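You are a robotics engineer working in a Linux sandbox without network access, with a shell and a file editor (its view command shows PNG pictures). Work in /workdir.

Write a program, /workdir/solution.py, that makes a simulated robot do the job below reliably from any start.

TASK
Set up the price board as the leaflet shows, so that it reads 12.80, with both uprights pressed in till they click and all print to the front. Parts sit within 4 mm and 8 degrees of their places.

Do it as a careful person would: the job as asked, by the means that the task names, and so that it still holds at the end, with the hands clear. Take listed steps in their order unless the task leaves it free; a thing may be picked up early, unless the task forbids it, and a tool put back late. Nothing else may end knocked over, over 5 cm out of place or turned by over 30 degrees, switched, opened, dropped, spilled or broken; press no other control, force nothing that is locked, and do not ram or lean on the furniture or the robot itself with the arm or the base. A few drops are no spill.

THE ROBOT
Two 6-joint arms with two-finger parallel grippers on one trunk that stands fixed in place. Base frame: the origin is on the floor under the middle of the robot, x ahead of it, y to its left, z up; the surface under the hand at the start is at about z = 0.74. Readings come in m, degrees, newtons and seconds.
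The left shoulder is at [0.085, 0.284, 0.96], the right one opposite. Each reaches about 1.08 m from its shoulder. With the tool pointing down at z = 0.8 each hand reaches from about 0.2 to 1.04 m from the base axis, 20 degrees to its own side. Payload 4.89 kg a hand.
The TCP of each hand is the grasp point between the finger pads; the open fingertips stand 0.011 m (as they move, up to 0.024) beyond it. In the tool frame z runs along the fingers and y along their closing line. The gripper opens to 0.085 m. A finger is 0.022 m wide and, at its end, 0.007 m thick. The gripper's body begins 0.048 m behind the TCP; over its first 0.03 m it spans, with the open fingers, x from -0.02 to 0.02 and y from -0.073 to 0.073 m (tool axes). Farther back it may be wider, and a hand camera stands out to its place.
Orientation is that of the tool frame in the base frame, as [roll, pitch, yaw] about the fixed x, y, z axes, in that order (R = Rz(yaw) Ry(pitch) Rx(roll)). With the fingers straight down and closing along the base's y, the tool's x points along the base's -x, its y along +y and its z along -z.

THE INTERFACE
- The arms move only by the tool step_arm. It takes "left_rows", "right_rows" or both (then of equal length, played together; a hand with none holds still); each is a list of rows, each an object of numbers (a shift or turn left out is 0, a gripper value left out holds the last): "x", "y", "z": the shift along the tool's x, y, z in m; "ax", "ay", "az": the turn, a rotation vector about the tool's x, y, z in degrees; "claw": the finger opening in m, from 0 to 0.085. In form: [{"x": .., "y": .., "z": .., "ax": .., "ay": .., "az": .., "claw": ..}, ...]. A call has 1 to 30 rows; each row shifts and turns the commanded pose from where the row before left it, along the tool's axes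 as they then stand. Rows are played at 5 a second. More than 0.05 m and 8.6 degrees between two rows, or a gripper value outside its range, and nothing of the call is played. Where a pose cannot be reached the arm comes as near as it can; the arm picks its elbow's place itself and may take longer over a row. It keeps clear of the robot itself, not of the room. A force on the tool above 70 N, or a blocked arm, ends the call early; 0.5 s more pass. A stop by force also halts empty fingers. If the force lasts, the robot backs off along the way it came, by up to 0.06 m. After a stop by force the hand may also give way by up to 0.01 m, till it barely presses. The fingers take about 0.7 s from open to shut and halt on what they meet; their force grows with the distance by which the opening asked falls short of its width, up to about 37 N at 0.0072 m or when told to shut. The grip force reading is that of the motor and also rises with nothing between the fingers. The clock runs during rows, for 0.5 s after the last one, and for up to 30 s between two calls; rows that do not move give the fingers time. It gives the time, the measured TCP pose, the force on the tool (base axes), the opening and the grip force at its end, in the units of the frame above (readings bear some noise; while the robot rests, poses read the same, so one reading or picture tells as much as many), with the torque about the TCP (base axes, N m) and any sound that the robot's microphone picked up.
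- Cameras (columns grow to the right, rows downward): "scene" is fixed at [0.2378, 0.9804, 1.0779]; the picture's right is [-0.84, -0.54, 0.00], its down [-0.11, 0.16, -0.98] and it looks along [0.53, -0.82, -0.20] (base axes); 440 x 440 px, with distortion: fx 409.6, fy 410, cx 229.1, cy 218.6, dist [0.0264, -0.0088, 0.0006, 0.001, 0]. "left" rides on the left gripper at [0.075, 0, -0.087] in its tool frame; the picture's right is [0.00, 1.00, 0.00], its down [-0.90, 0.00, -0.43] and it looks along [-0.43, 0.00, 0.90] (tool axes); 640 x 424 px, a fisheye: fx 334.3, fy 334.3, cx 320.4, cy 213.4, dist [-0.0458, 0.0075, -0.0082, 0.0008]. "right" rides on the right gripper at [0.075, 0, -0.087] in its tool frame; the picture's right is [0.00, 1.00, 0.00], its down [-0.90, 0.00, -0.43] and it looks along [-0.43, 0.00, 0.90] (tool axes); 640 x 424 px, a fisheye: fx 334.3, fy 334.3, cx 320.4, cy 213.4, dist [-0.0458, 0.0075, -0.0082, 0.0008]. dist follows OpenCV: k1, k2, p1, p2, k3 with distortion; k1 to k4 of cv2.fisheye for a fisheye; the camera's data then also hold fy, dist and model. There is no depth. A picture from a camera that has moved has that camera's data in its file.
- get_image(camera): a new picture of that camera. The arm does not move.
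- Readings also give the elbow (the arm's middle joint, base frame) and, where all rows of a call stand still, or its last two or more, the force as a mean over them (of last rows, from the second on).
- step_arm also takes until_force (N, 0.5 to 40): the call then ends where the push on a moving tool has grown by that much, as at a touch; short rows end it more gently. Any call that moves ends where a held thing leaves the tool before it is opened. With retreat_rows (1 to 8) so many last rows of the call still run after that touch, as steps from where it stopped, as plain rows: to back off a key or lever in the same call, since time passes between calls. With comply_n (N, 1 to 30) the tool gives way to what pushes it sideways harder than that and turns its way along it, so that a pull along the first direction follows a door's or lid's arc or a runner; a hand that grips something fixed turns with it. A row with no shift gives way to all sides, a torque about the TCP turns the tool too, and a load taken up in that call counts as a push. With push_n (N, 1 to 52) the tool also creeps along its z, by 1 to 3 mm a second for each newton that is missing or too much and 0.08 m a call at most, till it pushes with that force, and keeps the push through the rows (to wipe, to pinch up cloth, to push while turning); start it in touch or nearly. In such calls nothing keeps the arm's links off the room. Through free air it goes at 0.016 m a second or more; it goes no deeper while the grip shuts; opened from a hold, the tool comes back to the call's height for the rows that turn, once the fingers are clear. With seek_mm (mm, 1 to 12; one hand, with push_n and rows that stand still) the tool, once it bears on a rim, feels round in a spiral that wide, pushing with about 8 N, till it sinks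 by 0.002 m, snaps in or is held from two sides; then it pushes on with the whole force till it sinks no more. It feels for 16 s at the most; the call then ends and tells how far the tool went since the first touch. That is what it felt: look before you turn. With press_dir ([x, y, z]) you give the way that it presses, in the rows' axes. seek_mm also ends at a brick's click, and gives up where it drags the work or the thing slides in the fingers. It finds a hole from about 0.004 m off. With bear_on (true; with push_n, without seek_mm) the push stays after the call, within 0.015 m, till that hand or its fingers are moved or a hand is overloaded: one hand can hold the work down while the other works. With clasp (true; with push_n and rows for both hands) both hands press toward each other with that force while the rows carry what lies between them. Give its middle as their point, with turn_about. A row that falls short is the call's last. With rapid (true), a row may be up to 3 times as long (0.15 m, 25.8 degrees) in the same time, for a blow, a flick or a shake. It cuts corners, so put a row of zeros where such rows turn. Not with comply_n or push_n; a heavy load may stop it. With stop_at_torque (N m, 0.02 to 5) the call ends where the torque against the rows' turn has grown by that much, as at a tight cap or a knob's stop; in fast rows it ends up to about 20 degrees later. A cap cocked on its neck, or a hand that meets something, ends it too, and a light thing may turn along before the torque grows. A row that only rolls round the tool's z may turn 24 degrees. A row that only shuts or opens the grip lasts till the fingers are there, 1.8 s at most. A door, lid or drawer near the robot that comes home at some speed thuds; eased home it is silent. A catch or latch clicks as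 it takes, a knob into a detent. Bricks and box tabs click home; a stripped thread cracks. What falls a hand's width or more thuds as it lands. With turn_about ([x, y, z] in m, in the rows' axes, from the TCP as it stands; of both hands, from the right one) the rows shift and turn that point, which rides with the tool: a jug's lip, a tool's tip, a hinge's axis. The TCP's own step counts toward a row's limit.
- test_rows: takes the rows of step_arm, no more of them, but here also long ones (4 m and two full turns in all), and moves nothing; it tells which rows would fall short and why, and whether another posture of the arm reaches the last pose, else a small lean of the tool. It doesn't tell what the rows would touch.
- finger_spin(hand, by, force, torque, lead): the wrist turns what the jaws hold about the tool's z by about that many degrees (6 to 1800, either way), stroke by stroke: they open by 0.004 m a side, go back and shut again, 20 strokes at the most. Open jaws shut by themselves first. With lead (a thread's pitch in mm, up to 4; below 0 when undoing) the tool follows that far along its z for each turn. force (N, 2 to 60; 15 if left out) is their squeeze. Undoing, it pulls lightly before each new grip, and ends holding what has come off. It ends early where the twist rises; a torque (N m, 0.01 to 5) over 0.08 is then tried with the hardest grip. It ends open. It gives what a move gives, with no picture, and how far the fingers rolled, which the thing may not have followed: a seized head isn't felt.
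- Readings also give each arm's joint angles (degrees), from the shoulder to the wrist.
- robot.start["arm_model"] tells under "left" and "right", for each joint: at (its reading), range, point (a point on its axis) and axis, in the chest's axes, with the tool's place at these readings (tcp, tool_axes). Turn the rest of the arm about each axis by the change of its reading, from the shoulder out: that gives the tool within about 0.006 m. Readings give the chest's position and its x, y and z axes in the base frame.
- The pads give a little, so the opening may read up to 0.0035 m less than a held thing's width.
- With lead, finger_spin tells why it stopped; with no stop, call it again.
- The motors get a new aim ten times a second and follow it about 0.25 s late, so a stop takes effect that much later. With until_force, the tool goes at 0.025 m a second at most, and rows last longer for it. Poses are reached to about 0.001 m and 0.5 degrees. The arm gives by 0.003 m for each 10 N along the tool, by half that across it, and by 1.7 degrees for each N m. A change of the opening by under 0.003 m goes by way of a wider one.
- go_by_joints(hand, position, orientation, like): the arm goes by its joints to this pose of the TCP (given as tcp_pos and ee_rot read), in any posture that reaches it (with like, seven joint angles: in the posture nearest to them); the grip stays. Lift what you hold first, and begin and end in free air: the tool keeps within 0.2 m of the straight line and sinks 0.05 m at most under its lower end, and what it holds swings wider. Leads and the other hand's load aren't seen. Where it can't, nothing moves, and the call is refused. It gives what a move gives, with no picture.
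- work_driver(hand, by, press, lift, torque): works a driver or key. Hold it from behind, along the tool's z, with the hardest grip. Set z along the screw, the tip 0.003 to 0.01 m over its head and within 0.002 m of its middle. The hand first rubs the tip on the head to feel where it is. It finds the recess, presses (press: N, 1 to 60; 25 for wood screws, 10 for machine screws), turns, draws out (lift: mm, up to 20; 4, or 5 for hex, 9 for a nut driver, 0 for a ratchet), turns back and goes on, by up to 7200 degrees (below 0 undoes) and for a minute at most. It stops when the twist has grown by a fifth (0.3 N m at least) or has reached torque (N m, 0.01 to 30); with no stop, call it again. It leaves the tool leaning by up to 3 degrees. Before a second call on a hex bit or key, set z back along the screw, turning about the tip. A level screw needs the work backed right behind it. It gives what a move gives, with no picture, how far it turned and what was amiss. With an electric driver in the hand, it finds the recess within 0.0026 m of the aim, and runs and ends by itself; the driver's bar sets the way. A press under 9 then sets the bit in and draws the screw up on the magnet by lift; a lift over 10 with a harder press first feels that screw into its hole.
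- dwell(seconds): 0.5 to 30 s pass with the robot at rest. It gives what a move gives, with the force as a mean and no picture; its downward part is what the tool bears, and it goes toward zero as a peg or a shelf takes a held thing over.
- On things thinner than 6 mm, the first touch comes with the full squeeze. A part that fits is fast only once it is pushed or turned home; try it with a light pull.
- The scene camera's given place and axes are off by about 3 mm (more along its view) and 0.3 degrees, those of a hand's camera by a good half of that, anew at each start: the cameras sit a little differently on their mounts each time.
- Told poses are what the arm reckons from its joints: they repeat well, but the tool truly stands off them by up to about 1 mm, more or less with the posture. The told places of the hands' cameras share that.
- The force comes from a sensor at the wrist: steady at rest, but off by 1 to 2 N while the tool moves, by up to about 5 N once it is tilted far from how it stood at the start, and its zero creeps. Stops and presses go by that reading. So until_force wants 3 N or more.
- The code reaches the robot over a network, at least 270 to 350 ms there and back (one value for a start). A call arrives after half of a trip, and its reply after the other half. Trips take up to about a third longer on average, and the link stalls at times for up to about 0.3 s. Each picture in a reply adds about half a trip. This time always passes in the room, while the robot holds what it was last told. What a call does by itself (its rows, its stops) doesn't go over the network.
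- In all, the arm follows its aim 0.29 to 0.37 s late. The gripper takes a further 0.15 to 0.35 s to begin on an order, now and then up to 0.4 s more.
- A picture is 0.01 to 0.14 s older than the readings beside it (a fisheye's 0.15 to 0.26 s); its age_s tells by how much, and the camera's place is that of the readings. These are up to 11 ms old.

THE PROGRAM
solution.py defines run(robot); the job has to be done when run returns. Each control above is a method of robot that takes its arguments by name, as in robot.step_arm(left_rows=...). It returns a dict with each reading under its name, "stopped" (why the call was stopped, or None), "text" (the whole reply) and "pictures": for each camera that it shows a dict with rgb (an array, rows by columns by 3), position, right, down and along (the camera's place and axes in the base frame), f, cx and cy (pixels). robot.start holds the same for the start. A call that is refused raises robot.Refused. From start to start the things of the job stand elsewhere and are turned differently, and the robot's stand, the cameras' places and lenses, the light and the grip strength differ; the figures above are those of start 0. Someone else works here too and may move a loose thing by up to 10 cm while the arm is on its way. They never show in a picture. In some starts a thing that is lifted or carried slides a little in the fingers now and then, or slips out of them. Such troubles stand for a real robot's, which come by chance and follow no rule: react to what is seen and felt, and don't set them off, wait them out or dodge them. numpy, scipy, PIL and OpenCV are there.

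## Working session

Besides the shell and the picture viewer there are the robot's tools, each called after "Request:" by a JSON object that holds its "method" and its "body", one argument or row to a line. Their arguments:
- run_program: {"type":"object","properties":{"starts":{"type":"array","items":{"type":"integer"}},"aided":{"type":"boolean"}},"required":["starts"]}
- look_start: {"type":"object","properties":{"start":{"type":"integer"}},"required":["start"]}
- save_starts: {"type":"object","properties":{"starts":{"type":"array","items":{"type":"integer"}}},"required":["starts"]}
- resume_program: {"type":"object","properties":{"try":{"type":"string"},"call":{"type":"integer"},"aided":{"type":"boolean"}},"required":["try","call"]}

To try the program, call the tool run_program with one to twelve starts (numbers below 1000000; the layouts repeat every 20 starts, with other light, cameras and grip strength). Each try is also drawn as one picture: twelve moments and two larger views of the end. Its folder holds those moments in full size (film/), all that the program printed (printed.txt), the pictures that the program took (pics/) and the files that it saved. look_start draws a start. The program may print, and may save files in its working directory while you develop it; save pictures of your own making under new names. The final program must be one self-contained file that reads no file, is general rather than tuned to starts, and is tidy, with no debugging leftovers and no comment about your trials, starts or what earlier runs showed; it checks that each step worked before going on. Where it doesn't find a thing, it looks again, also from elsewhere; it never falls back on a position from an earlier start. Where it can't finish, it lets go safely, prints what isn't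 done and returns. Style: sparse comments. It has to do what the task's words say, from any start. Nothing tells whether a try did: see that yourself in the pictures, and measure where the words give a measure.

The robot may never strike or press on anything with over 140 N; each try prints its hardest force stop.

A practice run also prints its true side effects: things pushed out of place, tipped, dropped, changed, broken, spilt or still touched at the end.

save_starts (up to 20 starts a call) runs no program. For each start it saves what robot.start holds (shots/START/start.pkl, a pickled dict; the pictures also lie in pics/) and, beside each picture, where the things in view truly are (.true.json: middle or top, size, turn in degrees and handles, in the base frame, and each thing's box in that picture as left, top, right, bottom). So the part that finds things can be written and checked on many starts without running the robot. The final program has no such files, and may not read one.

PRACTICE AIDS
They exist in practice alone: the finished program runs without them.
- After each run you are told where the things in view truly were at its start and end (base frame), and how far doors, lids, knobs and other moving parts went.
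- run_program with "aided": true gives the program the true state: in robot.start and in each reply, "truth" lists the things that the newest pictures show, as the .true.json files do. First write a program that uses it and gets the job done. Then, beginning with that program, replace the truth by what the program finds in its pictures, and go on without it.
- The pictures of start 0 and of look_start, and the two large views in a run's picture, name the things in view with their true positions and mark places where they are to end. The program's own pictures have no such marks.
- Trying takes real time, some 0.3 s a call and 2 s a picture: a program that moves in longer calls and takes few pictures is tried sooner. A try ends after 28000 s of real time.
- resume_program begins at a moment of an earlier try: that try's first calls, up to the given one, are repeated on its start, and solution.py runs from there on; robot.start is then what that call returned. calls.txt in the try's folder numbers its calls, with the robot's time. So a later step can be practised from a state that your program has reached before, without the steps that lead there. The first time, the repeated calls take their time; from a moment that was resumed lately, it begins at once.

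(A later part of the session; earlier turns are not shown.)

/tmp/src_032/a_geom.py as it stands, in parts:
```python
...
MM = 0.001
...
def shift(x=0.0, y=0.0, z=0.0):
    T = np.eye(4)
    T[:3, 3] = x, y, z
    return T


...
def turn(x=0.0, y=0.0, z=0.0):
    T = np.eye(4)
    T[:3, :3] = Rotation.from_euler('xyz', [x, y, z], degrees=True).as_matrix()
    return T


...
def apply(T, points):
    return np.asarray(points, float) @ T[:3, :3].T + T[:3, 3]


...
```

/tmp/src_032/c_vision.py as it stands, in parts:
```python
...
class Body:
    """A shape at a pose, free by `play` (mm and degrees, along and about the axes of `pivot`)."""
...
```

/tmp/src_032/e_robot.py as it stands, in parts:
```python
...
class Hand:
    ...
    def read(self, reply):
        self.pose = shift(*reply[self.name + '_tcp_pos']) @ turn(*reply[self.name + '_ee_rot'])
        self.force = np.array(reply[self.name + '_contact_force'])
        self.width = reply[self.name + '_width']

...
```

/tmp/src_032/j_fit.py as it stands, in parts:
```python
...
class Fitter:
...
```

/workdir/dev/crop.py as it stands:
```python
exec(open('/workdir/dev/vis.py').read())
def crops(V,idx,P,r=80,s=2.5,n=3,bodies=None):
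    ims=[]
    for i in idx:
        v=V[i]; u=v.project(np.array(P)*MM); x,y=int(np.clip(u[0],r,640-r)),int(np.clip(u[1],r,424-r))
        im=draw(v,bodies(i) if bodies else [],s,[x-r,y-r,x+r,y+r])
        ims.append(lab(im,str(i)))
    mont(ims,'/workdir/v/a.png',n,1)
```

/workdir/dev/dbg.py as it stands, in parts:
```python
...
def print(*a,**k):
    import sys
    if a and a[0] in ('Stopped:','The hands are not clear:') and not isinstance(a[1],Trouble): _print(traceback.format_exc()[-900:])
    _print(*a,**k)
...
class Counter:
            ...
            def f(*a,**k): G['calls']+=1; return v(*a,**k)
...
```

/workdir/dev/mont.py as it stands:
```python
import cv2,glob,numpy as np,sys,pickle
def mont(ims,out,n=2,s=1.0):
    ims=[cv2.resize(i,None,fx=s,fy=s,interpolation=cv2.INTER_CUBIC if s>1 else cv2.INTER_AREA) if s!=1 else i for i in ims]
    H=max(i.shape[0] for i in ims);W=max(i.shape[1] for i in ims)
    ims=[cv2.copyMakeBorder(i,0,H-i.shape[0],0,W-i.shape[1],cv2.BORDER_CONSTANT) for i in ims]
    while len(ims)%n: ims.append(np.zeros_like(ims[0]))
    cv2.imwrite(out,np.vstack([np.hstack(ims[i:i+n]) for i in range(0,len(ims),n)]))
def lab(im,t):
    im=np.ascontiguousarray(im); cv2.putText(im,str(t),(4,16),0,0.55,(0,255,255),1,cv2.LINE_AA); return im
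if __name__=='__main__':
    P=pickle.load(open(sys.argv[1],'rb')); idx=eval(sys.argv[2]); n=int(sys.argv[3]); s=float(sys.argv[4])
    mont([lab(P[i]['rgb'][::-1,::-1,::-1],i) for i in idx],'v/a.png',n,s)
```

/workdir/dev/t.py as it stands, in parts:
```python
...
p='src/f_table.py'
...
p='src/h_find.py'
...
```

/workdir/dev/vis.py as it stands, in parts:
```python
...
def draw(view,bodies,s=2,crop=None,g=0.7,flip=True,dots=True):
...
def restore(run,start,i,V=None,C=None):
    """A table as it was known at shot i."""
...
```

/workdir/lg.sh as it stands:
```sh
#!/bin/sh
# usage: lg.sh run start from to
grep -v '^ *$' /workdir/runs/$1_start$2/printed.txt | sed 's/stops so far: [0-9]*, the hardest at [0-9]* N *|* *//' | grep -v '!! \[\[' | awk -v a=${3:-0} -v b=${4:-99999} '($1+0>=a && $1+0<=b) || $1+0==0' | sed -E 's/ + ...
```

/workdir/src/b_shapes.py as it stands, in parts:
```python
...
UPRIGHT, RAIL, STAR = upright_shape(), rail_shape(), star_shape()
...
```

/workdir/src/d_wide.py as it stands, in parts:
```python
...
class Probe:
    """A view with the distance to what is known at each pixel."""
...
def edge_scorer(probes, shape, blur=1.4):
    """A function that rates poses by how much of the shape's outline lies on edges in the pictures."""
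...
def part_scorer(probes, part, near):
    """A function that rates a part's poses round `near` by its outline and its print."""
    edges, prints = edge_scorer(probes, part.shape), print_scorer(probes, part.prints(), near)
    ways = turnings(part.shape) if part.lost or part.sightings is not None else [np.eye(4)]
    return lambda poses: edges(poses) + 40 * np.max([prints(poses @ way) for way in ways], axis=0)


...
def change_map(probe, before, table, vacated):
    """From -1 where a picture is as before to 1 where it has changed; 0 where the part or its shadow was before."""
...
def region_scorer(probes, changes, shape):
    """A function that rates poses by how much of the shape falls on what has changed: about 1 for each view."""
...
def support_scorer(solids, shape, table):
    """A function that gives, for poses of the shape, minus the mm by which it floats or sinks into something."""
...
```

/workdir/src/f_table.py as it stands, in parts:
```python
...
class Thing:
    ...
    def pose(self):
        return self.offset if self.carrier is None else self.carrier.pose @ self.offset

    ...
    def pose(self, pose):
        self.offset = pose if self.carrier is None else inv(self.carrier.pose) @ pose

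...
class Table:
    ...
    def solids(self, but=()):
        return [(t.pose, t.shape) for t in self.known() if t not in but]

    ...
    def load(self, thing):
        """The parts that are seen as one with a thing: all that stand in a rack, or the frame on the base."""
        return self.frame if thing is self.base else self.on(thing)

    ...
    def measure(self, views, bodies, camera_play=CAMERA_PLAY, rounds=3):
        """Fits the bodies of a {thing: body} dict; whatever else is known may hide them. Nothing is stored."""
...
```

Request:
{"method": "run_program", "body": {
  "starts": [214,202,203,204,205,206]
}}

```text
start 214: the program ran to its end; ended at 2758 s after 1153 calls; force stops 0; side effects: sign upright was dropped, not set down; sign rail was dropped, not set down; sign upright was dropped, not set down; picture: runs/034_start214/film.png
truly, at the start (base frame, m): price board base middle [0.866, 0.043, 0.764], turned -169.0 degrees; figure one tile middle [0.539, 0.318, 0.783], turned -88.0 degrees; figure two tile middle [0.627, 0.387, 0.783], turned -88.0 degrees; figure eight tile middle [0.535, 0.45, 0.783], turned -88.0 degrees; figure zero tile middle [0.625, 0.453, 0.783], turned -88.0 degrees; unit tile middle [0.719, 0.323, 0.783], turned -88.0 degrees; name panel middle [0.681, -0.222, 0.785], turned -90.0 degrees; offer panel middle [0.606, -0.222, 0.768], turned -90.0 degrees; top rail middle [0.543, -0.221, 0.759], turned -90.0 degrees; star flash middle [0.716, 0.389, 0.795], turned -88.0 degrees; grooved upright middle [0.759, -0.173, 0.85], turned -90.0 degrees; grooved upright middle [0.758, -0.273, 0.85], turned -90.0 degrees; figure four tile middle [0.629, 0.321, 0.783], turned -88.0 degrees; figure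 seven tile middle [0.537, 0.384, 0.783], turned -88.0 degrees; frame rack middle [0.651, -0.222, 0.757], turned -90.0 degrees; figure rack middle [0.647, 0.387, 0.752], turned -88.0 degrees
truly, at the end (base frame, m): 
ot go in
2729 TROUBLE no clear way for the right hand
2729 TROUBLE no clear way for the right hand
2729 TROUBLE no clear way for the right hand
2729 TROUBLE no clear way for the right hand
2736 TROUBLE no clear way for the right hand
Not in place: top rail, star
2758 cpu 1002

start 202: the program ran to its end; ended at 2959 s after 925 calls; force stops 0; side effects: sign upright was dropped, not set down; sign rail was dropped, not set down; sign upright was dropped, not set down; picture: runs/034_start202/film.png
truly, at the start (base frame, m): price board base middle [0.855, -0.025, 0.764], turned 173.0 degrees; figure one tile middle [0.687, 0.282, 0.783], turned -87.0 degrees; figure two tile middle [0.773, 0.353, 0.783], turned -87.0 degrees; figure eight tile middle [0.679, 0.414, 0.783], turned -87.0 degrees; figure zero tile middle [0.769, 0.419, 0.783], turned -87.0 degrees; unit tile middle [0.866, 0.292, 0.783], turned -87.0 degrees; name panel middle [0.838, -0.271, 0.785], turned -88.0 degrees; offer panel middle [0.763, -0.273, 0.768], turned -88.0 degrees; top rail middle [0.634, -0.266, 0.751], turned 86.0 degrees; star flash middle [0.862, 0.358, 0.795], turned -87.0 degrees; grooved upright middle [0.914, -0.219, 0.85], turned -88.0 degrees; grooved upright middle [0.916, -0.319, 0.85], turned -88.0 degrees; figure seven tile middle [0.683, 0.348, 0.783], turned -87.0 degrees; figure four tile middle [0.777, 0.287, 0.783], turned -87.0 degrees; figure rack middle [0.793, 0.354, 0.752], turned -87.0 degrees
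truly, at the end (base frame, m): price board base middle [0.76, 0.054, 0.764], turned -92.0 degrees; figure one tile middle [0.724, 0.153, 0.789], turned -92.0 degrees; figure two tile middle [0.722, 0.107, 0.789], turned -92.0 degrees; figure eight tile middle [0.72, 0.052, 0.789], turned -92.0 degrees; figure zero tile middle [0.719, 0.006, 0.789], turned -93.0 degrees; unit tile middle [0.718, -0.042, 0.789], turned -92.0 degrees; name panel middle [0.795, 0.053, 0.861], turned -92.0 degrees; offer panel middle [0.795, 0.054, 0.918], turned -92.0 degrees; top rail middle [0.796, 0.054, 0.951], turned 88.0 degrees; star flash middle [0.795, 0.054, 0.99], turned -93.0 degrees; grooved upright middle [0.792, -0.059, 0.856], turned -92.0 degrees; grooved upright middle [0.799, 0.165, 0.856], turned 89.0 degrees; figure seven tile middle [0.683, 0.348, 0.783], turned -87.0 degrees
28   bring -5 False [1.2 -0.6 -1.3 -0.0 -0.5 0.0]
2934   sight #338 ba 0.83/258 st 0.75/18 L0.91  at [-0.2 -0.3 0.1 0.8 0.1 0.4]
2950 final un 0.89/0.4 ti 0.86/0.4 ti 0.73/0.5 ti 0.89/0.4 ti 0.75/2.1 na 0.96/1.7 of 1.00/1.9 st 0.81/1.3
The price board is set up.
2959 cpu 1087

start 203: the program ran to its end; ended at 3043 s after 806 calls; force stops 0; side effects: none; picture: runs/034_start203/film.png
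truly, at the start (base frame, m): price board base middle [0.837, 0.035, 0.764], turned -140.0 degrees; figure one tile middle [0.688, 0.255, 0.783], turned -85.0 degrees; figure two tile middle [0.772, 0.328, 0.783], turned -85.0 degrees; figure eight tile middle [0.677, 0.386, 0.783], turned -85.0 degrees; figure zero tile middle [0.767, 0.394, 0.783], turned -85.0 degrees; unit tile middle [0.867, 0.27, 0.783], turned -85.0 degrees; name panel middle [0.851, -0.285, 0.785], turned -82.0 degrees; offer panel middle [0.777, -0.295, 0.768], turned -82.0 degrees; top rail middle [0.714, -0.304, 0.759], turned -82.0 degrees; star flash middle [0.861, 0.335, 0.795], turned -85.0 degrees; grooved upright middle [0.92, -0.225, 0.85], turned -82.0 degrees; grooved upright middle [0.934, -0.324, 0.85], turned -82.0 degrees; figure seven tile middle [0.683, 0.32, 0.783], turned -85.0 degrees; figure four tile middle [0.778, 0.262, 0.783], turned -85.0 degrees; figure rack middle [0.792, 0.33, 0.752], turned -85.0 degrees
truly, at the end (base frame, m): price board base middle [0.756, 0.034, 0.764], turned -91.0 degrees; figure one tile middle [0.719, 0.133, 0.789], turned -92.0 degrees; figure two tile middle [0.718, 0.087, 0.789], turned -92.0 degrees; figure eight tile middle [0.715, 0.031, 0.789], turned -91.0 degrees; figure zero tile middle [0.715, -0.015, 0.789], turned -91.0 degrees; unit tile middle [0.714, -0.063, 0.789], turned -91.0 degrees; name panel middle [0.873, -0.25, 0.76], turned -82.0 degrees; offer panel middle [0.777, -0.293, 0.768], turned -82.0 degrees; top rail middle [0.715, -0.302, 0.759], turned -82.0 degrees; star flash middle [0.862, 0.335, 0.795], turned -85.0 degrees; grooved upright middle [0.788, -0.079, 0.856], turned -91.0 degrees; grooved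 upright middle [0.794, 0.145, 0.856], turned -91.0 degrees; figure seven tile middle [0.682, 0.32, 0.783], turned -85.0 degrees
ed [-7.3 51.5 0.0] went [-6.6 51.0 3.0] z 756.9 [-1.3 0.5 -0.1] False
3036 TROUBLE the name panel is not fitted: it did not go in
3036 FAILED name panel
Stopped: the name panel is not fitted: it did not go in
Not in place: name panel, offer panel, top rail, star
3043 cpu 1291

start 204: the program ran to its end; ended at 1663 s after 615 calls; force stops 0; side effects: none; picture: runs/034_start204/film.png
truly, at the start (base frame, m): price board base middle [0.935, 0.018, 0.764], turned 169.0 degrees; figure one tile middle [0.561, 0.273, 0.783], turned -90.0 degrees; figure two tile middle [0.651, 0.339, 0.783], turned -90.0 degrees; figure eight tile middle [0.561, 0.405, 0.783], turned -90.0 degrees; figure zero tile middle [0.651, 0.405, 0.783], turned -90.0 degrees; unit tile middle [0.741, 0.273, 0.783], turned -90.0 degrees; name panel middle [0.748, -0.261, 0.785], turned -101.0 degrees; offer panel middle [0.674, -0.247, 0.768], turned -101.0 degrees; top rail middle [0.612, -0.235, 0.759], turned -101.0 degrees; star flash middle [0.74, 0.339, 0.795], turned -90.0 degrees; grooved upright middle [0.833, -0.226, 0.85], turned -101.0 degrees; grooved upright middle [0.814, -0.324, 0.85], turned -101.0 degrees; figure seven tile middle [0.561, 0.339, 0.783], turned -90.0 degrees; figure four tile middle [0.651, 0.273, 0.783], turned -90.0 degrees; figure rack middle [0.671, 0.339, 0.752], turned -90.0 degrees; frame rack middle [0.718, -0.255, 0.757], turned -101.0 degrees
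truly, at the end (base frame, m): price board base middle [0.664, 0.065, 0.764], turned -92.0 degrees; figure one tile middle [0.627, 0.164, 0.789], turned -92.0 degrees; figure two tile middle [0.625, 0.119, 0.789], turned -92.0 degrees; figure eight tile middle [0.623, 0.063, 0.789], turned -92.0 degrees; figure zero tile middle [0.622, 0.016, 0.789], turned -92.0 degrees; unit tile middle [0.621, -0.031, 0.789], turned -91.0 degrees; name panel middle [0.699, 0.063, 0.861], turned -92.0 degrees; offer panel middle [0.699, 0.064, 0.918], turned -92.0 degrees; top rail middle [0.699, 0.064, 0.951], turned -92.0 degrees; star flash middle [0.699, 0.064, 0.99], turned -90.0 degrees; grooved upright middle [0.695, -0.048, 0.856], turned -92.0 degrees; grooved upright middle [0.702, 0.176, 0.856], turned -92.0 degrees; figure seven tile middle [0.561, 0.339, 0.783], turned -90.0 degrees; figure four tile middle [0.651, 0.273, 0.783], turned -90.0 degrees; figure rack middle [0.671, 0.339, 0.752], turned -90.0 degrees; frame rack middle [0.718, -0.255, 0.757], turned -101.0 degrees
9 -5.0 0.8 2.6]
1640   sight #234 ba 0.95/148 st 0.71/12 L0.92 MOVED [1.4 4.7 0.3 5.7 -1.3 -3.4] at [-0.3 -1.2 0.8 0.8 -0.5 -0.7]
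1654 final un 0.89/0.5 ti 0.82/0.3 ti 0.73/0.3 ti 0.86/0.4 ti 0.82/1.0 na 1.00/0.5 of 1.00/1.5 st 0.72/1.1
The price board is set up.
1663 cpu 467

start 205: the program ran to its end; ended at 1894 s after 578 calls; force stops 0; side effects: none; picture: runs/034_start205/film.png
truly, at the start (base frame, m): price board base middle [0.611, 0.126, 0.764], turned -177.0 degrees; figure one tile middle [0.526, 0.276, 0.783], turned -94.0 degrees; figure two tile middle [0.621, 0.335, 0.783], turned -94.0 degrees; figure eight tile middle [0.536, 0.407, 0.783], turned -94.0 degrees; figure zero tile middle [0.626, 0.401, 0.783], turned -94.0 degrees; unit tile middle [0.706, 0.262, 0.783], turned -94.0 degrees; name panel middle [0.682, -0.277, 0.785], turned -92.0 degrees; offer panel middle [0.607, -0.274, 0.768], turned -92.0 degrees; top rail middle [0.544, -0.271, 0.759], turned -92.0 degrees; star flash middle [0.71, 0.328, 0.795], turned -94.0 degrees; grooved upright middle [0.761, -0.23, 0.85], turned -92.0 degrees; grooved upright middle [0.757, -0.33, 0.85], turned -92.0 degrees; figure seven tile middle [0.531, 0.342, 0.783], turned -94.0 degrees; figure four tile middle [0.616, 0.269, 0.783], turned -94.0 degrees; figure rack middle [0.641, 0.333, 0.752], turned -94.0 degrees; frame rack middle [0.652, -0.275, 0.757], turned -92.0 degrees
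truly, at the end (base frame, m): price board base middle [0.658, 0.044, 0.764], turned -91.0 degrees; figure one tile middle [0.621, 0.143, 0.789], turned -91.0 degrees; figure two tile middle [0.619, 0.096, 0.789], turned -91.0 degrees; figure eight tile middle [0.618, 0.041, 0.789], turned -91.0 degrees; figure zero tile middle [0.618, -0.005, 0.789], turned -91.0 degrees; unit tile middle [0.617, -0.053, 0.789], turned -90.0 degrees; name panel middle [0.682, -0.277, 0.785], turned -92.0 degrees; offer panel middle [0.607, -0.274, 0.768], turned -92.0 degrees; top rail middle [0.544, -0.271, 0.759], turned -92.0 degrees; star flash middle [0.71, 0.328, 0.795], turned -94.0 degrees; grooved upright middle [0.691, -0.068, 0.856], turned -91.0 degrees; grooved upright middle [0.531, 0.143, 0.75], turned -111.0 degrees; figure seven tile middle [0.53, 0.342, 0.783], turned -94.0 degrees; figure four tile middle [0.615, 0.269, 0.783], turned -94.0 degrees; figure rack middle [0.64, 0.333, 0.752], turned -94.0 degrees; frame rack middle [0.652, -0.275, 0.757], turned -92.0 degrees
annot be gripped
1865 TROUBLE the upright is not fitted: the upright lies where it cannot be gripped
1865 FAILED upright
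Stopped: the upright is not fitted: the upright lies where it cannot be gripped
Not in place: upright, name panel, offer panel, top rail, star
1894 cpu 677

start 206: the program ran to its end; ended at 1635 s after 509 calls; force stops 0; side effects: none; picture: runs/034_start206/film.png
truly, at the start (base frame, m): price board base middle [0.99, -0.069, 0.764], turned -10.0 degrees; figure one tile middle [0.687, 0.206, 0.783], turned -80.0 degrees; figure two tile middle [0.765, 0.286, 0.783], turned -80.0 degrees; figure eight tile middle [0.665, 0.336, 0.783], turned -80.0 degrees; figure zero tile middle [0.753, 0.351, 0.783], turned -80.0 degrees; unit tile middle [0.864, 0.236, 0.783], turned -80.0 degrees; name panel middle [0.83, -0.325, 0.785], turned -90.0 degrees; offer panel middle [0.755, -0.325, 0.768], turned -90.0 degrees; top rail middle [0.658, 0.015, 0.751], turned -69.0 degrees; star flash middle [0.853, 0.301, 0.795], turned -80.0 degrees; grooved upright middle [0.907, -0.275, 0.85], turned -90.0 degrees; grooved upright middle [0.907, -0.375, 0.85], turned -90.0 degrees; figure seven tile middle [0.676, 0.271, 0.783], turned -80.0 degrees; figure four tile middle [0.776, 0.221, 0.783], turned -80.0 degrees; figure rack middle [0.784, 0.29, 0.752], turned -80.0 degrees; frame rack middle [0.8, -0.325, 0.757], turned -90.0 degrees
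truly, at the end (base frame, m): price board base middle [0.757, -0.006, 0.764], turned -89.0 degrees; figure one tile middle [0.715, 0.092, 0.789], turned -89.0 degrees; figure two tile middle [0.716, 0.045, 0.789], turned -89.0 degrees; figure eight tile middle [0.716, -0.011, 0.789], turned -89.0 degrees; figure zero tile middle [0.717, -0.056, 0.789], turned -89.0 degrees; unit tile middle [0.718, -0.105, 0.789], turned -89.0 degrees; name panel middle [0.83, -0.325, 0.785], turned -90.0 degrees; offer panel middle [0.755, -0.325, 0.768], turned -90.0 degrees; top rail middle [0.69, -0.326, 0.759], turned -90.0 degrees; star flash middle [0.853, 0.302, 0.795], turned -80.0 degrees; grooved upright middle [0.794, -0.117, 0.856], turned -89.0 degrees; grooved upright middle [0.854, 0.184, 0.762], turned -80.0 degrees; figure seven tile middle [0.676, 0.271, 0.783], turned -80.0 degrees
annot be gripped
1618 TROUBLE the upright is not fitted: the upright lies where it cannot be gripped
1618 FAILED upright
Stopped: the upright is not fitted: the upright lies where it cannot be gripped
Not in place: upright, name panel, offer panel, top rail, star
1635 cpu 538
```

```bash
cd /workdir; for s in 205 206; do echo == $s; ./lg.sh 034 $s 700 3000 190 | grep -v " sight" | tail -42; done
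```

```text
== 205
1249 push left [-0.0 -0.0 -1.0] asked [13.8 17.2 0.0] went [0.6 1.8 0.0] z 739.8 [-1.0 1.1 3.0] True
1250 push left [0.0 -0.0 -1.0] asked [12.6 15.8 0.0] went [-0.0 0.1 0.2] z 740.0 [0.0 0.5 2.0] True
1252 push left [0.0 0.0 -1.0] asked [12.5 15.6 0.0] went [1.3 0.8 0.1] z 739.9 [0.5 1.6 3.1] True
1298 pin #172 up 0.57/146 region 0.89 1.08 [533.9 136.2 747.9]
1327 pin #175 up 0.59/147 region 1.42 1.07 [535.7 137.5 748.4]
1367 pin #179 up 0.33/43 region -0.02 -0.17 [769.3 -345.5 831.7]
1400 pin #182 up 0.30/43 region -2.71 -2.73 [704. 167.6 836.3]
1400 TROUBLE the upright fell and was not found again
1458 pin #189 up 0.58/151 region 1.35 1.10 [536. 137.6 748.6]
1482 pin #192 up 0.63/162 region 0.85 1.08 [535.6 138. 748. ]
1503 pin #195 up 0.56/147 region 1.23 1.15 [535.6 137.7 749. ]
1526 pin #198 up 0.40/50 region -0.05 -0.23 [768.7 -350.2 833.7]
1550 pin #201 up 0.22/32 region -2.81 -2.68 [704.7 164.6 836.9]
1550 found [535.6 138. 748. ] up [-0.88, 0.47, 0.0] 53s
1550 recognise 0 [[0.92, 0.81, 0.74], [0.0, 0.02, 0.05]]
1550 NUDGE
1550 TROUBLE the upright lies where it cannot be gripped
1614 pin #208 up 0.70/184 region 0.89 1.06 [535.4 138.5 747.7]
1638 pin #211 up 0.56/140 region 1.46 1.07 [534.8 138.8 750. ]
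1660 pin #214 up 0.20/9 region 0.00 0.00 [1188.8 554.1 770.6]
1684 pin #216 up 0.10/17 region -0.00 -0.35 [775.5 -339. 838.5]
1711 pin #219 up 0.22/29 region -2.45 -2.88 [704.3 188.1 834.1]
1711 found [535.4 138.5 747.7] up [-0.89, 0.45, 0.0] 60s
1711 recognise 0 [[0.93, 0.79, 0.85], [0.0, 0.0, 0.02]]
1711 NUDGE
1711 TROUBLE the upright lies where it cannot be gripped
1777 pin #226 up 0.59/152 region 1.19 1.04 [536.4 137.7 748.1]
1801 pin #229 up 0.83/213 region 0.89 1.00 [535.1 138.4 746.8]
1801 found [535.1 138.4 746.8] up [-0.91, 0.42, 0.0] 30s
1801 recognise 0 [[0.94, 0.78, 0.85], [0.0, 0.0, 0.04]]
1801 NUDGE
1801 TROUBLE the upright lies where it cannot be gripped
1865 pin #236 up 0.77/198 region 0.68 1.06 [535.5 138.4 746.7]
1865 found [535.5 138.4 746.7] up [0.9, -0.44, 0.0] 20s
1865 recognise 0 [[0.93, 0.85, 0.81], [0.0, 0.01, 0.05]]
1865 NUDGE
1865 TROUBLE the upright lies where it cannot be gripped
1865 TROUBLE the upright is not fitted: the upright lies where it cannot be gripped
1865 FAILED upright
Stopped: the upright is not fitted: the upright lies where it cannot be gripped
Not in place: upright, name panel, offer panel, top rail, star
1894 cpu 677
== 206
 722 PART upright call 303
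 760 close True right w 20.0/20.0 feels c x d [0.0 0.7 -0.7] [0.0 -17.8 109.8] world [0.7 -0.0 -0.7] off [-0.9 -0.8 5.3]
 769 !! heard: thud, thud [[758.0, 226.0, 884.0, 85.2], [773.0, 108.0, 1060.0, 23.6]]
 769 DROP at [773.1 108.2 1060.0]
 771 TROUBLE a part slipped out of the right hand
 817 pin #123 up 0.50/134 region 1.04 0.78 [854.5 185.1 755.8]
 848 pin #126 up 0.34/45 region 0.21 0.33 [853.6 248.1 749.6]
 878 pin #129 up 0.52/50 region 0.87 0.75 [849.4 226.4 740.7]
 909 pin #132 up 0.17/23 region -0.24 -0.84 [928.3 -360.3 824.4]
 941 pin #135 up 0.28/44 region -2.23 -1.05 [807.5 148.8 822.4]
 941 TROUBLE the upright fell and was not found again
1006 pin #142 up 0.54/164 region 0.88 0.70 [856.4 182.2 752.8]
1035 pin #145 up 0.34/80 region 0.69 0.60 [847. 203.1 752.9]
1066 pin #148 up 0.26/33 region -0.37 -0.63 [930.5 -389.1 819.7]
1096 pin #151 up 0.28/57 region -2.01 -1.04 [799.7 152.8 824.7]
1096 TROUBLE the upright fell and was not found again
1161 pin #158 up 0.52/147 region 1.02 0.79 [861.1 188.6 754.9]
1189 pin #161 up 0.30/39 region 0.00 -0.03 [1134.5 517.7 763.2]
1216 pin #164 up 0.20/20 region 0.00 -0.10 [1104.5 441.1 795.6]
1246 pin #167 up 0.24/42 region -0.43 -1.00 [930.8 -365.6 816.1]
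1278 pin #170 up 0.26/43 region -2.07 -1.01 [803.9 136.6 827.1]
1278 TROUBLE the upright fell and was not found again
1343 pin #177 up 0.56/147 region 1.10 0.82 [856.9 178. 754.8]
1372 pin #180 up 0.39/78 region -0.00 0.00 [1124.4 513.8 835. ]
1401 pin #183 up 0.00/0 region 0.00 0.00 [1179.5 -594.7 785.3]
1432 pin #186 up 0.24/32 region -0.23 -0.62 [928.5 -385.4 825.5]
1464 pin #189 up 0.27/40 region -2.11 -1.01 [805.2 137.7 827.5]
1464 TROUBLE the upright fell and was not found again
1526 pin #196 up 0.61/68 region 0.61 0.33 [843.1 213.8 730.6]
1549 pin #199 up 0.55/171 region 0.97 0.61 [854.7 187.2 753.6]
1571 pin #202 up 0.23/40 region -0.00 -0.01 [1148.1 542.3 763.4]
1594 pin #205 up 0.42/61 region -0.29 -0.17 [919.2 -390.8 835.2]
1618 pin #208 up 0.27/45 region -2.07 -1.08 [801. 147.3 831.8]
1618 found [843.1 213.8 730.6] up [0.97, -0.26, -0.03] 55s
1618 recognise 0 [[0.77, 0.82, 0.72], []]
1618 NUDGE
1618 TROUBLE the upright lies where it cannot be gripped
1618 TROUBLE the upright is not fitted: the upright lies where it cannot be gripped
1618 FAILED upright
Stopped: the upright is not fitted: the upright lies where it cannot be gripped
Not in place: upright, name panel, offer panel, top rail, star
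1635 cpu 538
```

```bash
cd /workdir && cat dev/top.py; cat dev/fake.py | head -60; cat mc.sh; ls dev
```

```text
import sys; _A=sys.argv[1:]; sys.argv=sys.argv[:1]
exec(open('/workdir/dev/mc.py').read()); ARGS=['',_A[1]]
sys.path.insert(0,'/workdir/dev')
from mont import mont,lab
def top(t,part,P,name,R=0.22,n=400):
    c=apply(P,part.shape.middle); im=np.full((n,n,3),230,np.uint8); px=lambda w:np.stack([n/2-(w[...,1]-c[1])/R*n/2,n/2-(w[...,0]-c[0])/R*n/2],-1).astype(np.int32)
    bs=[(apply(T,np.array(lattice(*b.T))),s is part.shape and T is P) for T,s in t.solids(but=[part])+[(P,part.shape)] for b in s.boxes]
    for w,me in sorted(bs,key=lambda b:b[0][:,2].max()):
        h=int(200-min((w[:,2].max()-t.z)*1500,200)); cv2.fillConvexPoly(im,cv2.convexHull(px(w)),(0,0,255) if me else (h,h,h//2+60))
    return lab(im,name)
ims=[]
for seed in eval(_A[0]):
    n,rig,t,f,job,P=setup(seed); p=job.part; p.pass_to(None); p.pose=P; ims.append(top(t,p,P,str(seed)))
    if len(_A)>2:
        H=f.handler; ms=H.slides(p); print(seed,len(H.likely_grips(p,P)),[(m[:2]/MM).round().tolist() for m in ms])
mont(ims,'/workdir/v/a.png',4,1)
# kinematic stand-in for the robot: planning checks without running the simulator
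exec(open('/workdir/dev/vis.py').read())
import time
class FakeRobot:
    def __init__(s,n): s.start=pickle.load(open(f'/workdir/shots/{n%20}/start.pkl','rb'))
def world(n):
    rig=Rig(FakeRobot(n)); t=Table(rig); tr=truth(n)
    t.base.pose=tpose(tr['price board base'][0]); t.figure_rack.pose=tpose(tr['figure rack'][0]); t.rail.pose=tpose(tr['top rail'][0])
    if 'frame rack' in tr: t.frame_rack.pose=tpose(tr['frame rack'][0])
    else:
        P=tpose(tr['name panel'][0])@at(0,-30,-8) if 'name panel' in tr else tpose(tr['offer panel'][0])@at(0,45,-8); t.frame_rack.pose=P
    t.edge=min(t.figure_rack.pose[0,3],t.frame_rack.pose[0,3])-0.2
    def play(paths,**o):
        for h,p in paths.items():
            if np.isnan(h.posture(np.array(p))[0]).any() or h.posture(np.array(p))[0][:,2].min()<3: raise Exception('unreachable')
            h.pose=h.aim=p[-1]; h.width=h.claw
            rig.rows=getattr(rig,'rows',0)+len(p)
    rig.play=play; rig.look=lambda h:None; t.confirm=lambda *a:True
    return rig,t
#!/bin/bash
cd /workdir; export OMP_NUM_THREADS=1 OPENBLAS_NUM_THREADS=1
timeout ${T:-560} python3 dev/mc.py "list($1)[0::2]" $2 > /tmp/mc0.txt 2>&1 &
timeout ${T:-560} python3 dev/mc.py "list($1)[1::2]" $2 > /tmp/mc1.txt 2>&1; wait
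crop.py
dbg.py
drop.py
e1.py
e10.py
e11.py
e12.py
e13.py
e14.py
e2.py
e3.py
e4.py
e5.py
e6.py
e7.py
e8.py
e9.py
ed.py
fake.py
far.py
fi.py
fk.py
geo.py
lib0.py
light.py
lk.py
lk2.py
m1.py
m2.py
mc.py
mont.py
pd.py
ps.py
res.py
rg.py
rl.py
sk.py
t.py
t1.py
t2.py
top.py
up.py
updata.py
upeval.py
vis.py
```

```bash
cd /workdir && export OMP_NUM_THREADS=1 OPENBLAS_NUM_THREADS=1; ./lg.sh 034 205 690 1260 190 | grep -v " sight" | tail -42; cat > /tmp/a.py <<'EOF'
exec(open('/workdir/dev/crop.py').read())
V=load(34,205); crops(V,[172,173,174,229,230,231],(535,138,748),r=110,s=2); os.rename('v/a.png','v/b.png'); del V
V=load(34,206); crops(V,[123,124,125,142,143,144],(854,184,755),r=130,s=1.7)
EOF
python3 /tmp/a.py
```

```text
 723 close True right w 20.0/20.0 feels c x d [0.0 0.7 -0.7] [0.0 -17.8 109.8] world [0.7 -0.0 -0.7] off [0.8 0.2 5.9]
 730 !! heard: thud [[660.0, 52.0, 886.0, 84.8], [671.0, -69.0, 1015.0, 24.5]]
 730 DROP at [671.2 -68.8 1014.8]
 732 TROUBLE a part slipped out of the right hand
 777 pin #119 up 0.71/177 region 0.94 0.99 [789.9 -70.2 770.6]
 802 pin #122 up 0.44/20 region -0.01 0.00 [1127.7 515.4 790.2]
 835 pin #124 up 0.49/136 region 0.53 0.73 [796. -73.3 742.6]
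 869 pin #127 up 0.16/23 region -0.35 -1.07 [771.8 -276.7 836.2]
 901 pin #130 up 0.41/61 region -1.40 -1.65 [691.9 -82.8 849.1]
 901 found [789.9 -70.2 770.6] up [-0.01, 0.97, 0.23] 91s
 901 recognise 0 [[], [0.92]]
 932 close True right w 20.0/20.0 c x d [0.0 1.0 0.3] [0.0 -9.2 97.4] world [0.0 0.0 -1.0] off [0.2 0.5 -0.5]
 957 meet 16 8 [(array([776.9, 102.7, 998.3]), array([0. , -0.6, -0.8])), (array([764.7, 9.3, 926.9]), array([0.5, 0.3, -0.8]))] 1s
 957 held #134 up 0.95/52 L-1.00 [-0.0 6.3 5.9 1.8 0.1 0.0]
 967 close True left w 20.0/20.0 c x d [0.0 0.7 -0.7] [0.0 -20.3 154.6] world [0.0 -0.6 -0.8] off [-0.9 -0.1 0.6]
 997 !! heard: snap [[670.0, -68.0, 912.0, 20.0], [688.0, -202.0, 900.0, 85.3]]
 997 bring -5 True [-0.7 1.3 1.2 0.4 0.1 -0.1]
1002 PART upright call 370
1036 close True right w 20.0/20.0 feels c x d [0.0 0.7 -0.7] [0.0 -17.8 109.8] world [0.7 -0.0 -0.7] off [0.2 -0.3 4.9]
1045 !! heard: thud [[664.0, 276.0, 885.0, 85.3], [673.0, 156.0, 1178.0, 24.5]]
1045 DROP at [673.2 155.6 1178.5]
1047 !! heard: thud [[664.0, 276.0, 885.0, 85.3], [673.0, 155.0, 1178.0, 0.0]]
1047 TROUBLE a part slipped out of the right hand
1090 pin #153 up 0.67/168 region 1.00 1.13 [532. 133.3 747.7]
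1119 pin #156 up 0.58/149 region 1.39 1.13 [533.2 133.6 748.1]
1147 pin #159 up 0.65/165 region 0.90 0.95 [521.8 120.8 747.3]
1177 pin #162 up 0.37/46 region -0.00 -0.22 [768.8 -350.8 830. ]
1209 pin #165 up 0.24/30 region -2.75 -2.63 [703.9 162.1 836.8]
1209 found [532. 133.3 747.7] up [0.88, -0.48, 0.0] 89s
1209 recognise 0 [[0.93, 0.82, 0.05], [0.0, 0.01, 0.08]]
1209 NUDGE
1248 push left [-0.0 -0.0 -1.0] asked [0.0 0.0 -50.0] went [-0.1 0.2 -49.8] z 740.0 [-0.7 0.3 2.8] False
1249 push left [-0.0 -0.0 -1.0] asked [13.8 17.2 0.0] went [0.6 1.8 0.0] z 739.8 [-1.0 1.1 3.0] True
1250 push left [0.0 -0.0 -1.0] asked [12.6 15.8 0.0] went [-0.0 0.1 0.2] z 740.0 [0.0 0.5 2.0] True
1252 push left [0.0 0.0 -1.0] asked [12.5 15.6 0.0] went [1.3 0.8 0.1] z 739.9 [0.5 1.6 3.1] True
Stopped: the upright is not fitted: the upright lies where it cannot be gripped
Not in place: upright, name panel, offer panel, top rail, star
```

View /workdir/v/b.png

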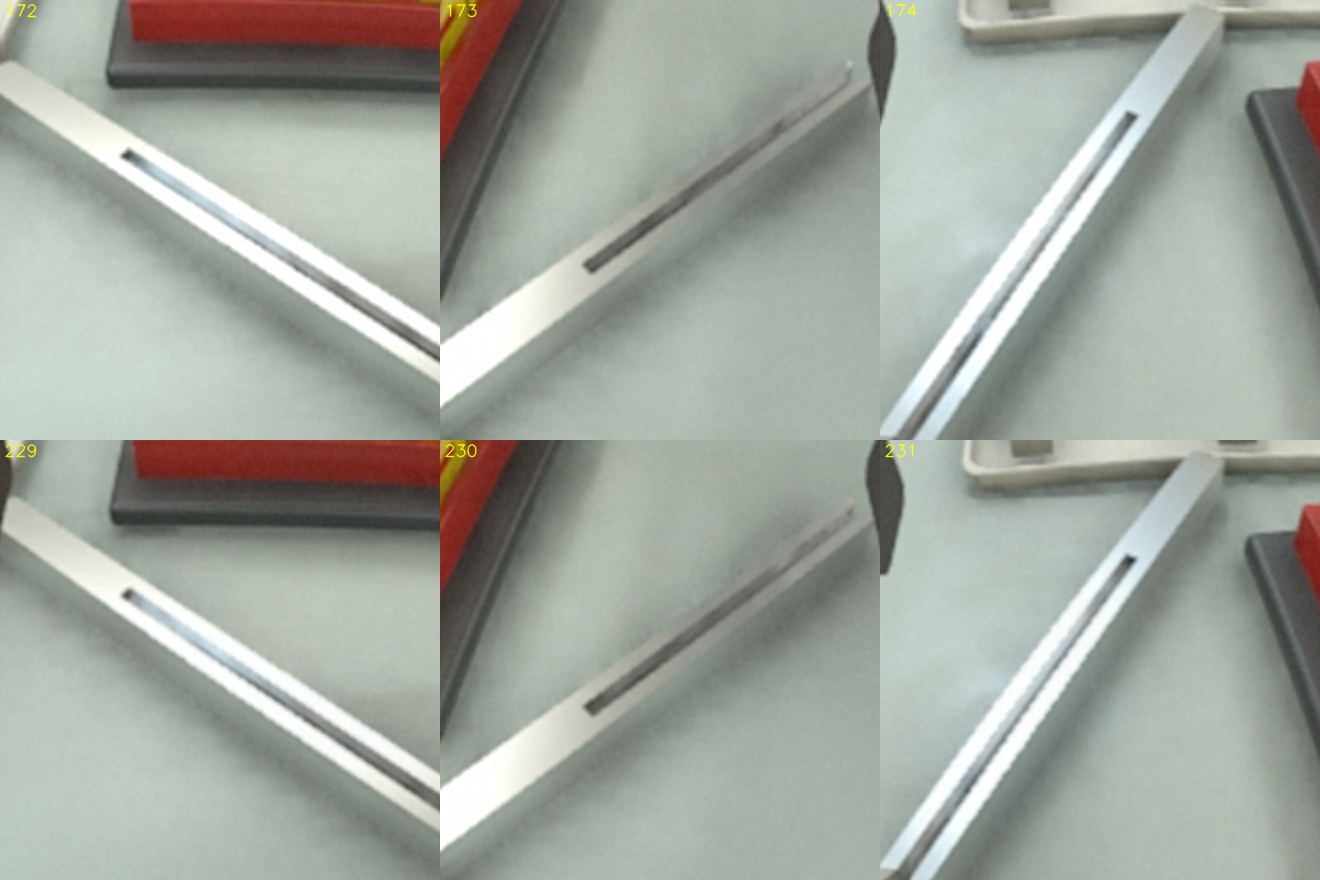

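View /workdir/v/a.png

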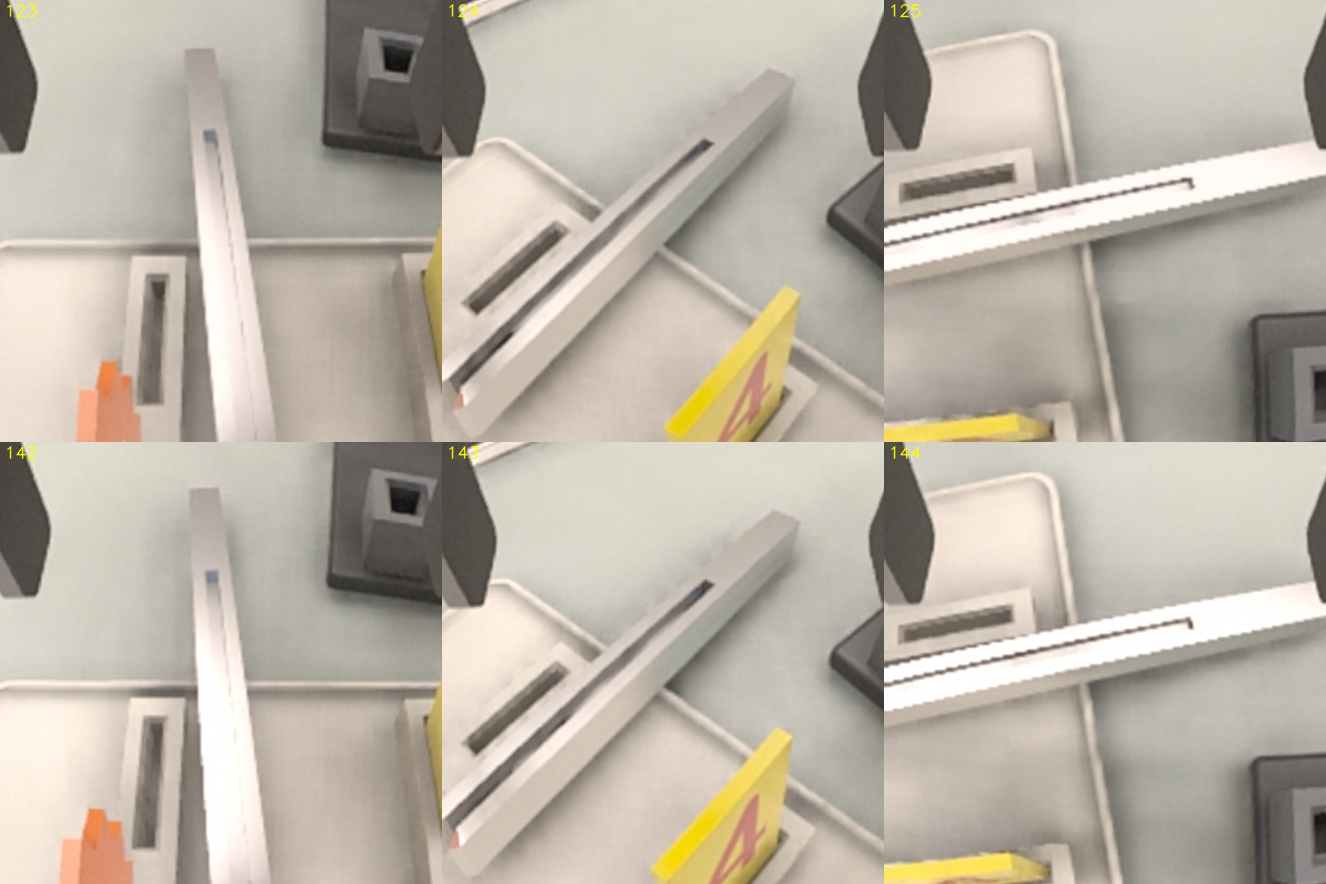

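```bash
cd /workdir && export OMP_NUM_THREADS=1 OPENBLAS_NUM_THREADS=1; cat dev/pd.py dev/sk.py | head -70; sed -n 1,119p src/b_shapes.py
```

```text
# pin_down again on recorded falls
exec(open('/workdir/dev/vis.py').read())
for run,st in eval(sys.argv[1]):
  V=load(run,st); C=pickle.load(open('/workdir/runs/%03d_start%d/cases.pkl'%(run,st),'rb')); last=None
  for c in C['cases']:
    if not c['tries']: continue
    nos,poses,old=c['tries'][0]; rig,t,_=restore(run,st,nos[0],V,C); p=t.things[c['index']]; p.lost=True; f=Fitter(t)
    mid=apply(old,p.shape.middle)
    if last is not None and np.linalg.norm(mid-last)<0.003: continue
    last=mid
    f.finder.before=[V[k] for k in c['before']]; f.finder.vacated=(c['vacated'],p.shape)
    probes=[Probe(v,t.solids()) for v in V[c['first']:c['first']+4]]
    region=region_scorer(probes,[change_map(a,b,t.z,f.finder.vacated) for a,b in zip(probes,f.finder.before)],p.shape)
    b,vs=f.finder.pin_down(p,[V[k] for k in nos],region,poses,[c['vacated']]+c['likely'])
    print(run,st,p.name,'%.2f/%d'%(b.match,b.seen),apply(b.pose,p.shape.middle)/MM,b.pose[2,:3],'moved',(apply(b.pose,p.shape.middle)-mid)/MM,old[2,:3],flush=True)
exec(open('/workdir/dev/vis.py').read())
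import time
todo=[]
for d in sorted(glob.glob('/workdir/runs/0*/cases.pkl')):
    run,start=map(int,d.split('/')[-2].split('_start'))
    if run>=int(os.environ.get('R0',13)): todo.append((run,start))
for run,start in todo[int(sys.argv[1])::2]:
    C=pickle.load(open('/workdir/runs/%03d_start%d/cases.pkl'%(run,start),'rb'))
    if not isinstance(C,dict) or not C['cases']: continue
    V=load(run,start)
    for n,c in enumerate(C['cases']):
        if (run,start)==(18,24): c['pose']=planar(0.7,0.062,-91,0.928)
        if 'pose' not in c or c['first']+4>len(V) or (run,start)==(18,24) and n==2: continue
        try: rig,t,V=restore(run,start,c['first'],V,C)
        except Exception as e: print(run,start,'skip',repr(e)[:40]); break
        part=t.things[c['index']]; f=Finder(t); f.before=[V[b] for b in c['before']]; f.vacated=(c['vacated'],part.shape)
        L=c['likely']; L=[L[0]@at(z=z) for z in np.arange(0,132 if 'name' in part.name else 58 if 'offer' in part.name else 18,15)] if L else []
        t0=time.process_time(); region,groups=f.rough_poses(part,V[c['first']:c['first']+4],[c['vacated']]+L)
        d=[np.linalg.norm(apply(g[0],part.shape.middle)-apply(c['pose'],part.shape.middle))/MM for g in groups]
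        print(run,start,n,part.name,np.round(d).astype(int),'%.0fs'%(time.process_time()-t0),flush=True)


# ---------------------------------------------------------------- shapes (mm; x to the right, y to the back, z up)

REDDER, YELLOWER, BLUER, ORANGER = (0.9, -0.6, -0.3), (0.45, 0.35, -0.8), (-0.8, 0.0, 0.8), (0.8, -0.2, -0.6)
DARKER, LIGHTER, ANY = (-0.33,) * 3, (0.33,) * 3, (0, 0, 0)
FAR = 0.06


class Shape:
    """Boxes that hide things, and edges to fit. An edge's tint is how its inner side differs from the outer;
    on an edge between two faces it holds only where one of them is turned away."""

    def __init__(self):
        self.boxes = np.zeros((0, 2, 3))
        self.edges = np.zeros((0, 2, 3))
        self.faces = np.zeros((0, 2, 3))
        self.inward = np.zeros((0, 3))
        self.tints = np.zeros((0, 3))

    def edge(self, a, b, inward=(0, 0, 0), tint=ANY, faces=((0, 0, 0),) * 2):
        self.edges = np.r_[self.edges, [np.array([a, b]) * MM]]
        self.faces = np.r_[self.faces, [faces]]
        self.inward = np.r_[self.inward, [inward]]
        self.tints = np.r_[self.tints, [tint]]
        return self

    def rect(self, xs, ys, z, tint=ANY):
        for x, side in zip(sorted(xs), (1, -1)):
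            self.edge((x, ys[0], z), (x, ys[1], z), (side, 0, 0), tint)
        for y, side in zip(sorted(ys), (1, -1)):
            self.edge((xs[0], y, z), (xs[1], y, z), (0, side, 0), tint)
        return self

    def solid(self, xs, ys, zs):
        self.boxes = np.r_[self.boxes, [np.sort(np.array([xs, ys, zs]), axis=1).T * MM]]
        return self

    def box(self, xs, ys, zs, tint=ANY, foot=True, top=True):
        ends = np.sort(np.array([xs, ys, zs], float), axis=1)
        for axis, i, j in itertools.product(range(3), (0, 1), (0, 1)):
            u, v = (axis + 1) % 3, (axis + 2) % 3
            points = np.zeros((2, 3))
            points[:, axis], points[:, u], points[:, v] = ends[axis], ends[u, i], ends[v, j]
            faces = np.eye(3)[[u, v]] * [[2 * i - 1], [2 * j - 1]]
            if (foot or faces[:, 2].min() >= 0) and (top or faces[:, 2].max() <= 0):
                self.edge(*points, -faces.sum(0), tint, faces)
        return self.solid(xs, ys, zs)

    def add(self, other, offset):
        self.boxes = np.r_[self.boxes, other.boxes + np.multiply(offset, MM)]
        self.edges = np.r_[self.edges, other.edges + np.multiply(offset, MM)]
        for name in ('faces', 'inward', 'tints'):
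            setattr(self, name, np.r_[getattr(self, name), getattr(other, name)])
        return self

    def distance(self, points):
        """Each point's distance from the nearest box, below 0 inside."""
        over = np.maximum(self.boxes[:, 0] - points[..., None, :], points[..., None, :] - self.boxes[:, 1])
        return (np.linalg.norm(np.maximum(over, 0), axis=-1) + np.minimum(over.max(-1), 0)).min(-1)

    def nearest(self, points):
        """The least distance of any of the points, FAR at most."""
        points = points[np.all((points > self.bounds[0] - FAR) & (points < self.bounds[1] + FAR), axis=1)]
        return self.distance(points).min(initial=FAR)

    def skin(self):
        """Points all over the boxes, closer together on the small ones."""
        found = [np.unique(self.edges.reshape(-1, 3), axis=0)]
        for low, high in self.boxes:
            spacing = np.clip(np.median(high - low) / 4, 0.006, 0.02)
            points = np.array(lattice(*[np.linspace(a, b, 2 + int((b - a) / spacing)) for a, b in zip(low, high)]))
            found.append(points[((points == low) | (points == high)).any(1)])
        return np.vstack(found)

    def bounds(self):
        points = np.vstack([self.boxes.reshape(-1, 3), self.edges.reshape(-1, 3)])
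        return np.array([points.min(0), points.max(0)])

    @property
    def middle(self):
        return self.bounds.mean(0)

    @property
    def size(self):
        return self.bounds[1] - self.bounds[0]

    def patches(self, size):
        """Middles, outward normals and areas of patches that cover the boxes."""
        found = []
        for box, axis, side in itertools.product(self.boxes, range(3), (0, 1)):
            counts = np.where(np.arange(3) == axis, 1, np.ceil((box[1] - box[0]) / size)).astype(int)
            steps = (box[1] - box[0]) / counts
            middles = box[0] + (np.array(list(np.ndindex(*counts))) + 0.5) * steps
            middles[:, axis] = box[side, axis]
            found += [(*m, *np.eye(3)[axis] * (2 * side - 1), steps.prod() / steps[axis]) for m in middles]
        found = np.array(found)
        return found[:, :3], found[:, 3:6], found[:, 6]

    def hides(self, eye, points):
        if not len(self.boxes) or not len(points):
            return np.zeros(len(points), bool)
        way = points - eye
        way[np.abs(way) < 1e-9] = 1e-9
        t = (self.boxes + np.array([[0.02], [-0.02]]) * MM - eye) / way[:, None, None, :]
        enter, leave = t.min(2).max(2), t.max(2).min(2)
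        return ((enter < leave) & (enter < 1) & (enter > 0)).any(1)


def gap(A, a, B, b):
    """The distance between the shapes a and b at the poses A and B, FAR at most."""
    T = inv(B) @ A
    if np.linalg.norm(apply(T, a.middle) - b.middle) > (np.linalg.norm(a.size) + np.linalg.norm(b.size)) / 2 + FAR:
        return FAR
    least = b.nearest(apply(T, a.skin))
    return least if least == FAR else min(least, a.nearest(apply(inv(T), b.skin)))
```

```bash
cd /workdir && export OMP_NUM_THREADS=1 OPENBLAS_NUM_THREADS=1; cat > /tmp/a.py <<'EOF'
exec(open('/workdir/dev/crop.py').read())
ims=[]
for st,first,mid,yaw,tilt in ((205,172,(531,143,750),-111,0),(206,123,(854,184,762),-80,0)):
    V=load(34,st); C=pickle.load(open('/workdir/runs/034_start%d/cases.pkl'%st,'rb'))
    c=[c for c in C['cases'] if c['tries'] and c['tries'][0][0][0]==first][0]
    nos,poses,old=c['tries'][0]; rig,t,_=restore(34,st,nos[0],V,C); p=t.things[c['index']]; p.lost=True; f=Fitter(t)
    f.finder.before=[V[k] for k in c['before']]; f.finder.vacated=(c['vacated'],p.shape)
    probes=[Probe(v,t.solids()) for v in V[c['first']:c['first']+4]]
    region=region_scorer(probes,[change_map(a,b,t.z,f.finder.vacated) for a,b in zip(probes,f.finder.before)],p.shape)
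    views=[V[k] for k in nos]; pr=[Probe(v,t.solids()) for v in views]; looks=part_scorer(pr,p,old); ed=edge_scorer(pr,UPRIGHT); sup=support_scorer(t.solids(),UPRIGHT,t.z)
    print(st,'old',old[:3,2],old[2,:3],ed(old[None]),10*region(old[None]),sup(old[None]))
    for s in (0,180):
        T=shift(*np.array(mid)*MM)@turn(z=yaw+s)@turn(y=90)@shift(*-UPRIGHT.middle)
        b=Body(UPRIGHT,T,(2,)*6,shift(*UPRIGHT.middle),reach=4); vs=t.measure(views,{p:b})
        print(' true',T[:3,2],ed(T[None]),10*region(T[None]),sup(T[None]),'fit',b.match,b.seen,apply(b.pose,UPRIGHT.middle)/MM,b.pose[2,:3],ed(b.pose[None]),10*region(b.pose[None]),sup(b.pose[None]))
        if b.pose[:3,2]@old[:3,2]>0 or st==206 and 0: 
            ims+=[cv2.resize(x,None,fx=440/max(x.shape),fy=440/max(x.shape)) for x in [draw(v,[b],2,True) for v in vs]]
    del V
mont(ims,'/workdir/v/a.png',3,1)
EOF
python3 /tmp/a.py
```

```text
205 old [ 0.62  0.78 -0.  ] [ 0.89  0.46 -0.  ] [17.72] [10.82] [-4.06]
 true [-0.36 -0.93  0.  ] [-61.13] [1.57] [-1.26] fit 0.18666666666666668 56 [530.65 142.8  750.98] [-1.   -0.01 -0.01] [-59.71] [1.37] [-1.09]
 true [0.36 0.93 0.  ] [-68.4] [1.82] [-1.23] fit 0.16722408026755853 50 [530.96 143.02 749.85] [-1.    0.01 -0.  ] [-66.3] [2.29] [-1.26]
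206 old [-0.25  0.96  0.12] [-0.04 -0.99  0.12] [-18.16] [7.76] [-2.75]
 true [ 0.17 -0.98  0.  ] [-45.16] [7.1] [-2.6] fit 0.3832752613240418 110 [856.25 182.58 761.99] [-1.    0.    0.05] [-33.75] [7.56] [-0.01]
 true [-0.17  0.98  0.  ] [-34.91] [6.55] [-2.6] fit 0.44039735099337746 133 [855.93 185.69 761.68] [-1.   -0.02 -0.03] [-16.49] [7.36] [-0.06]
```

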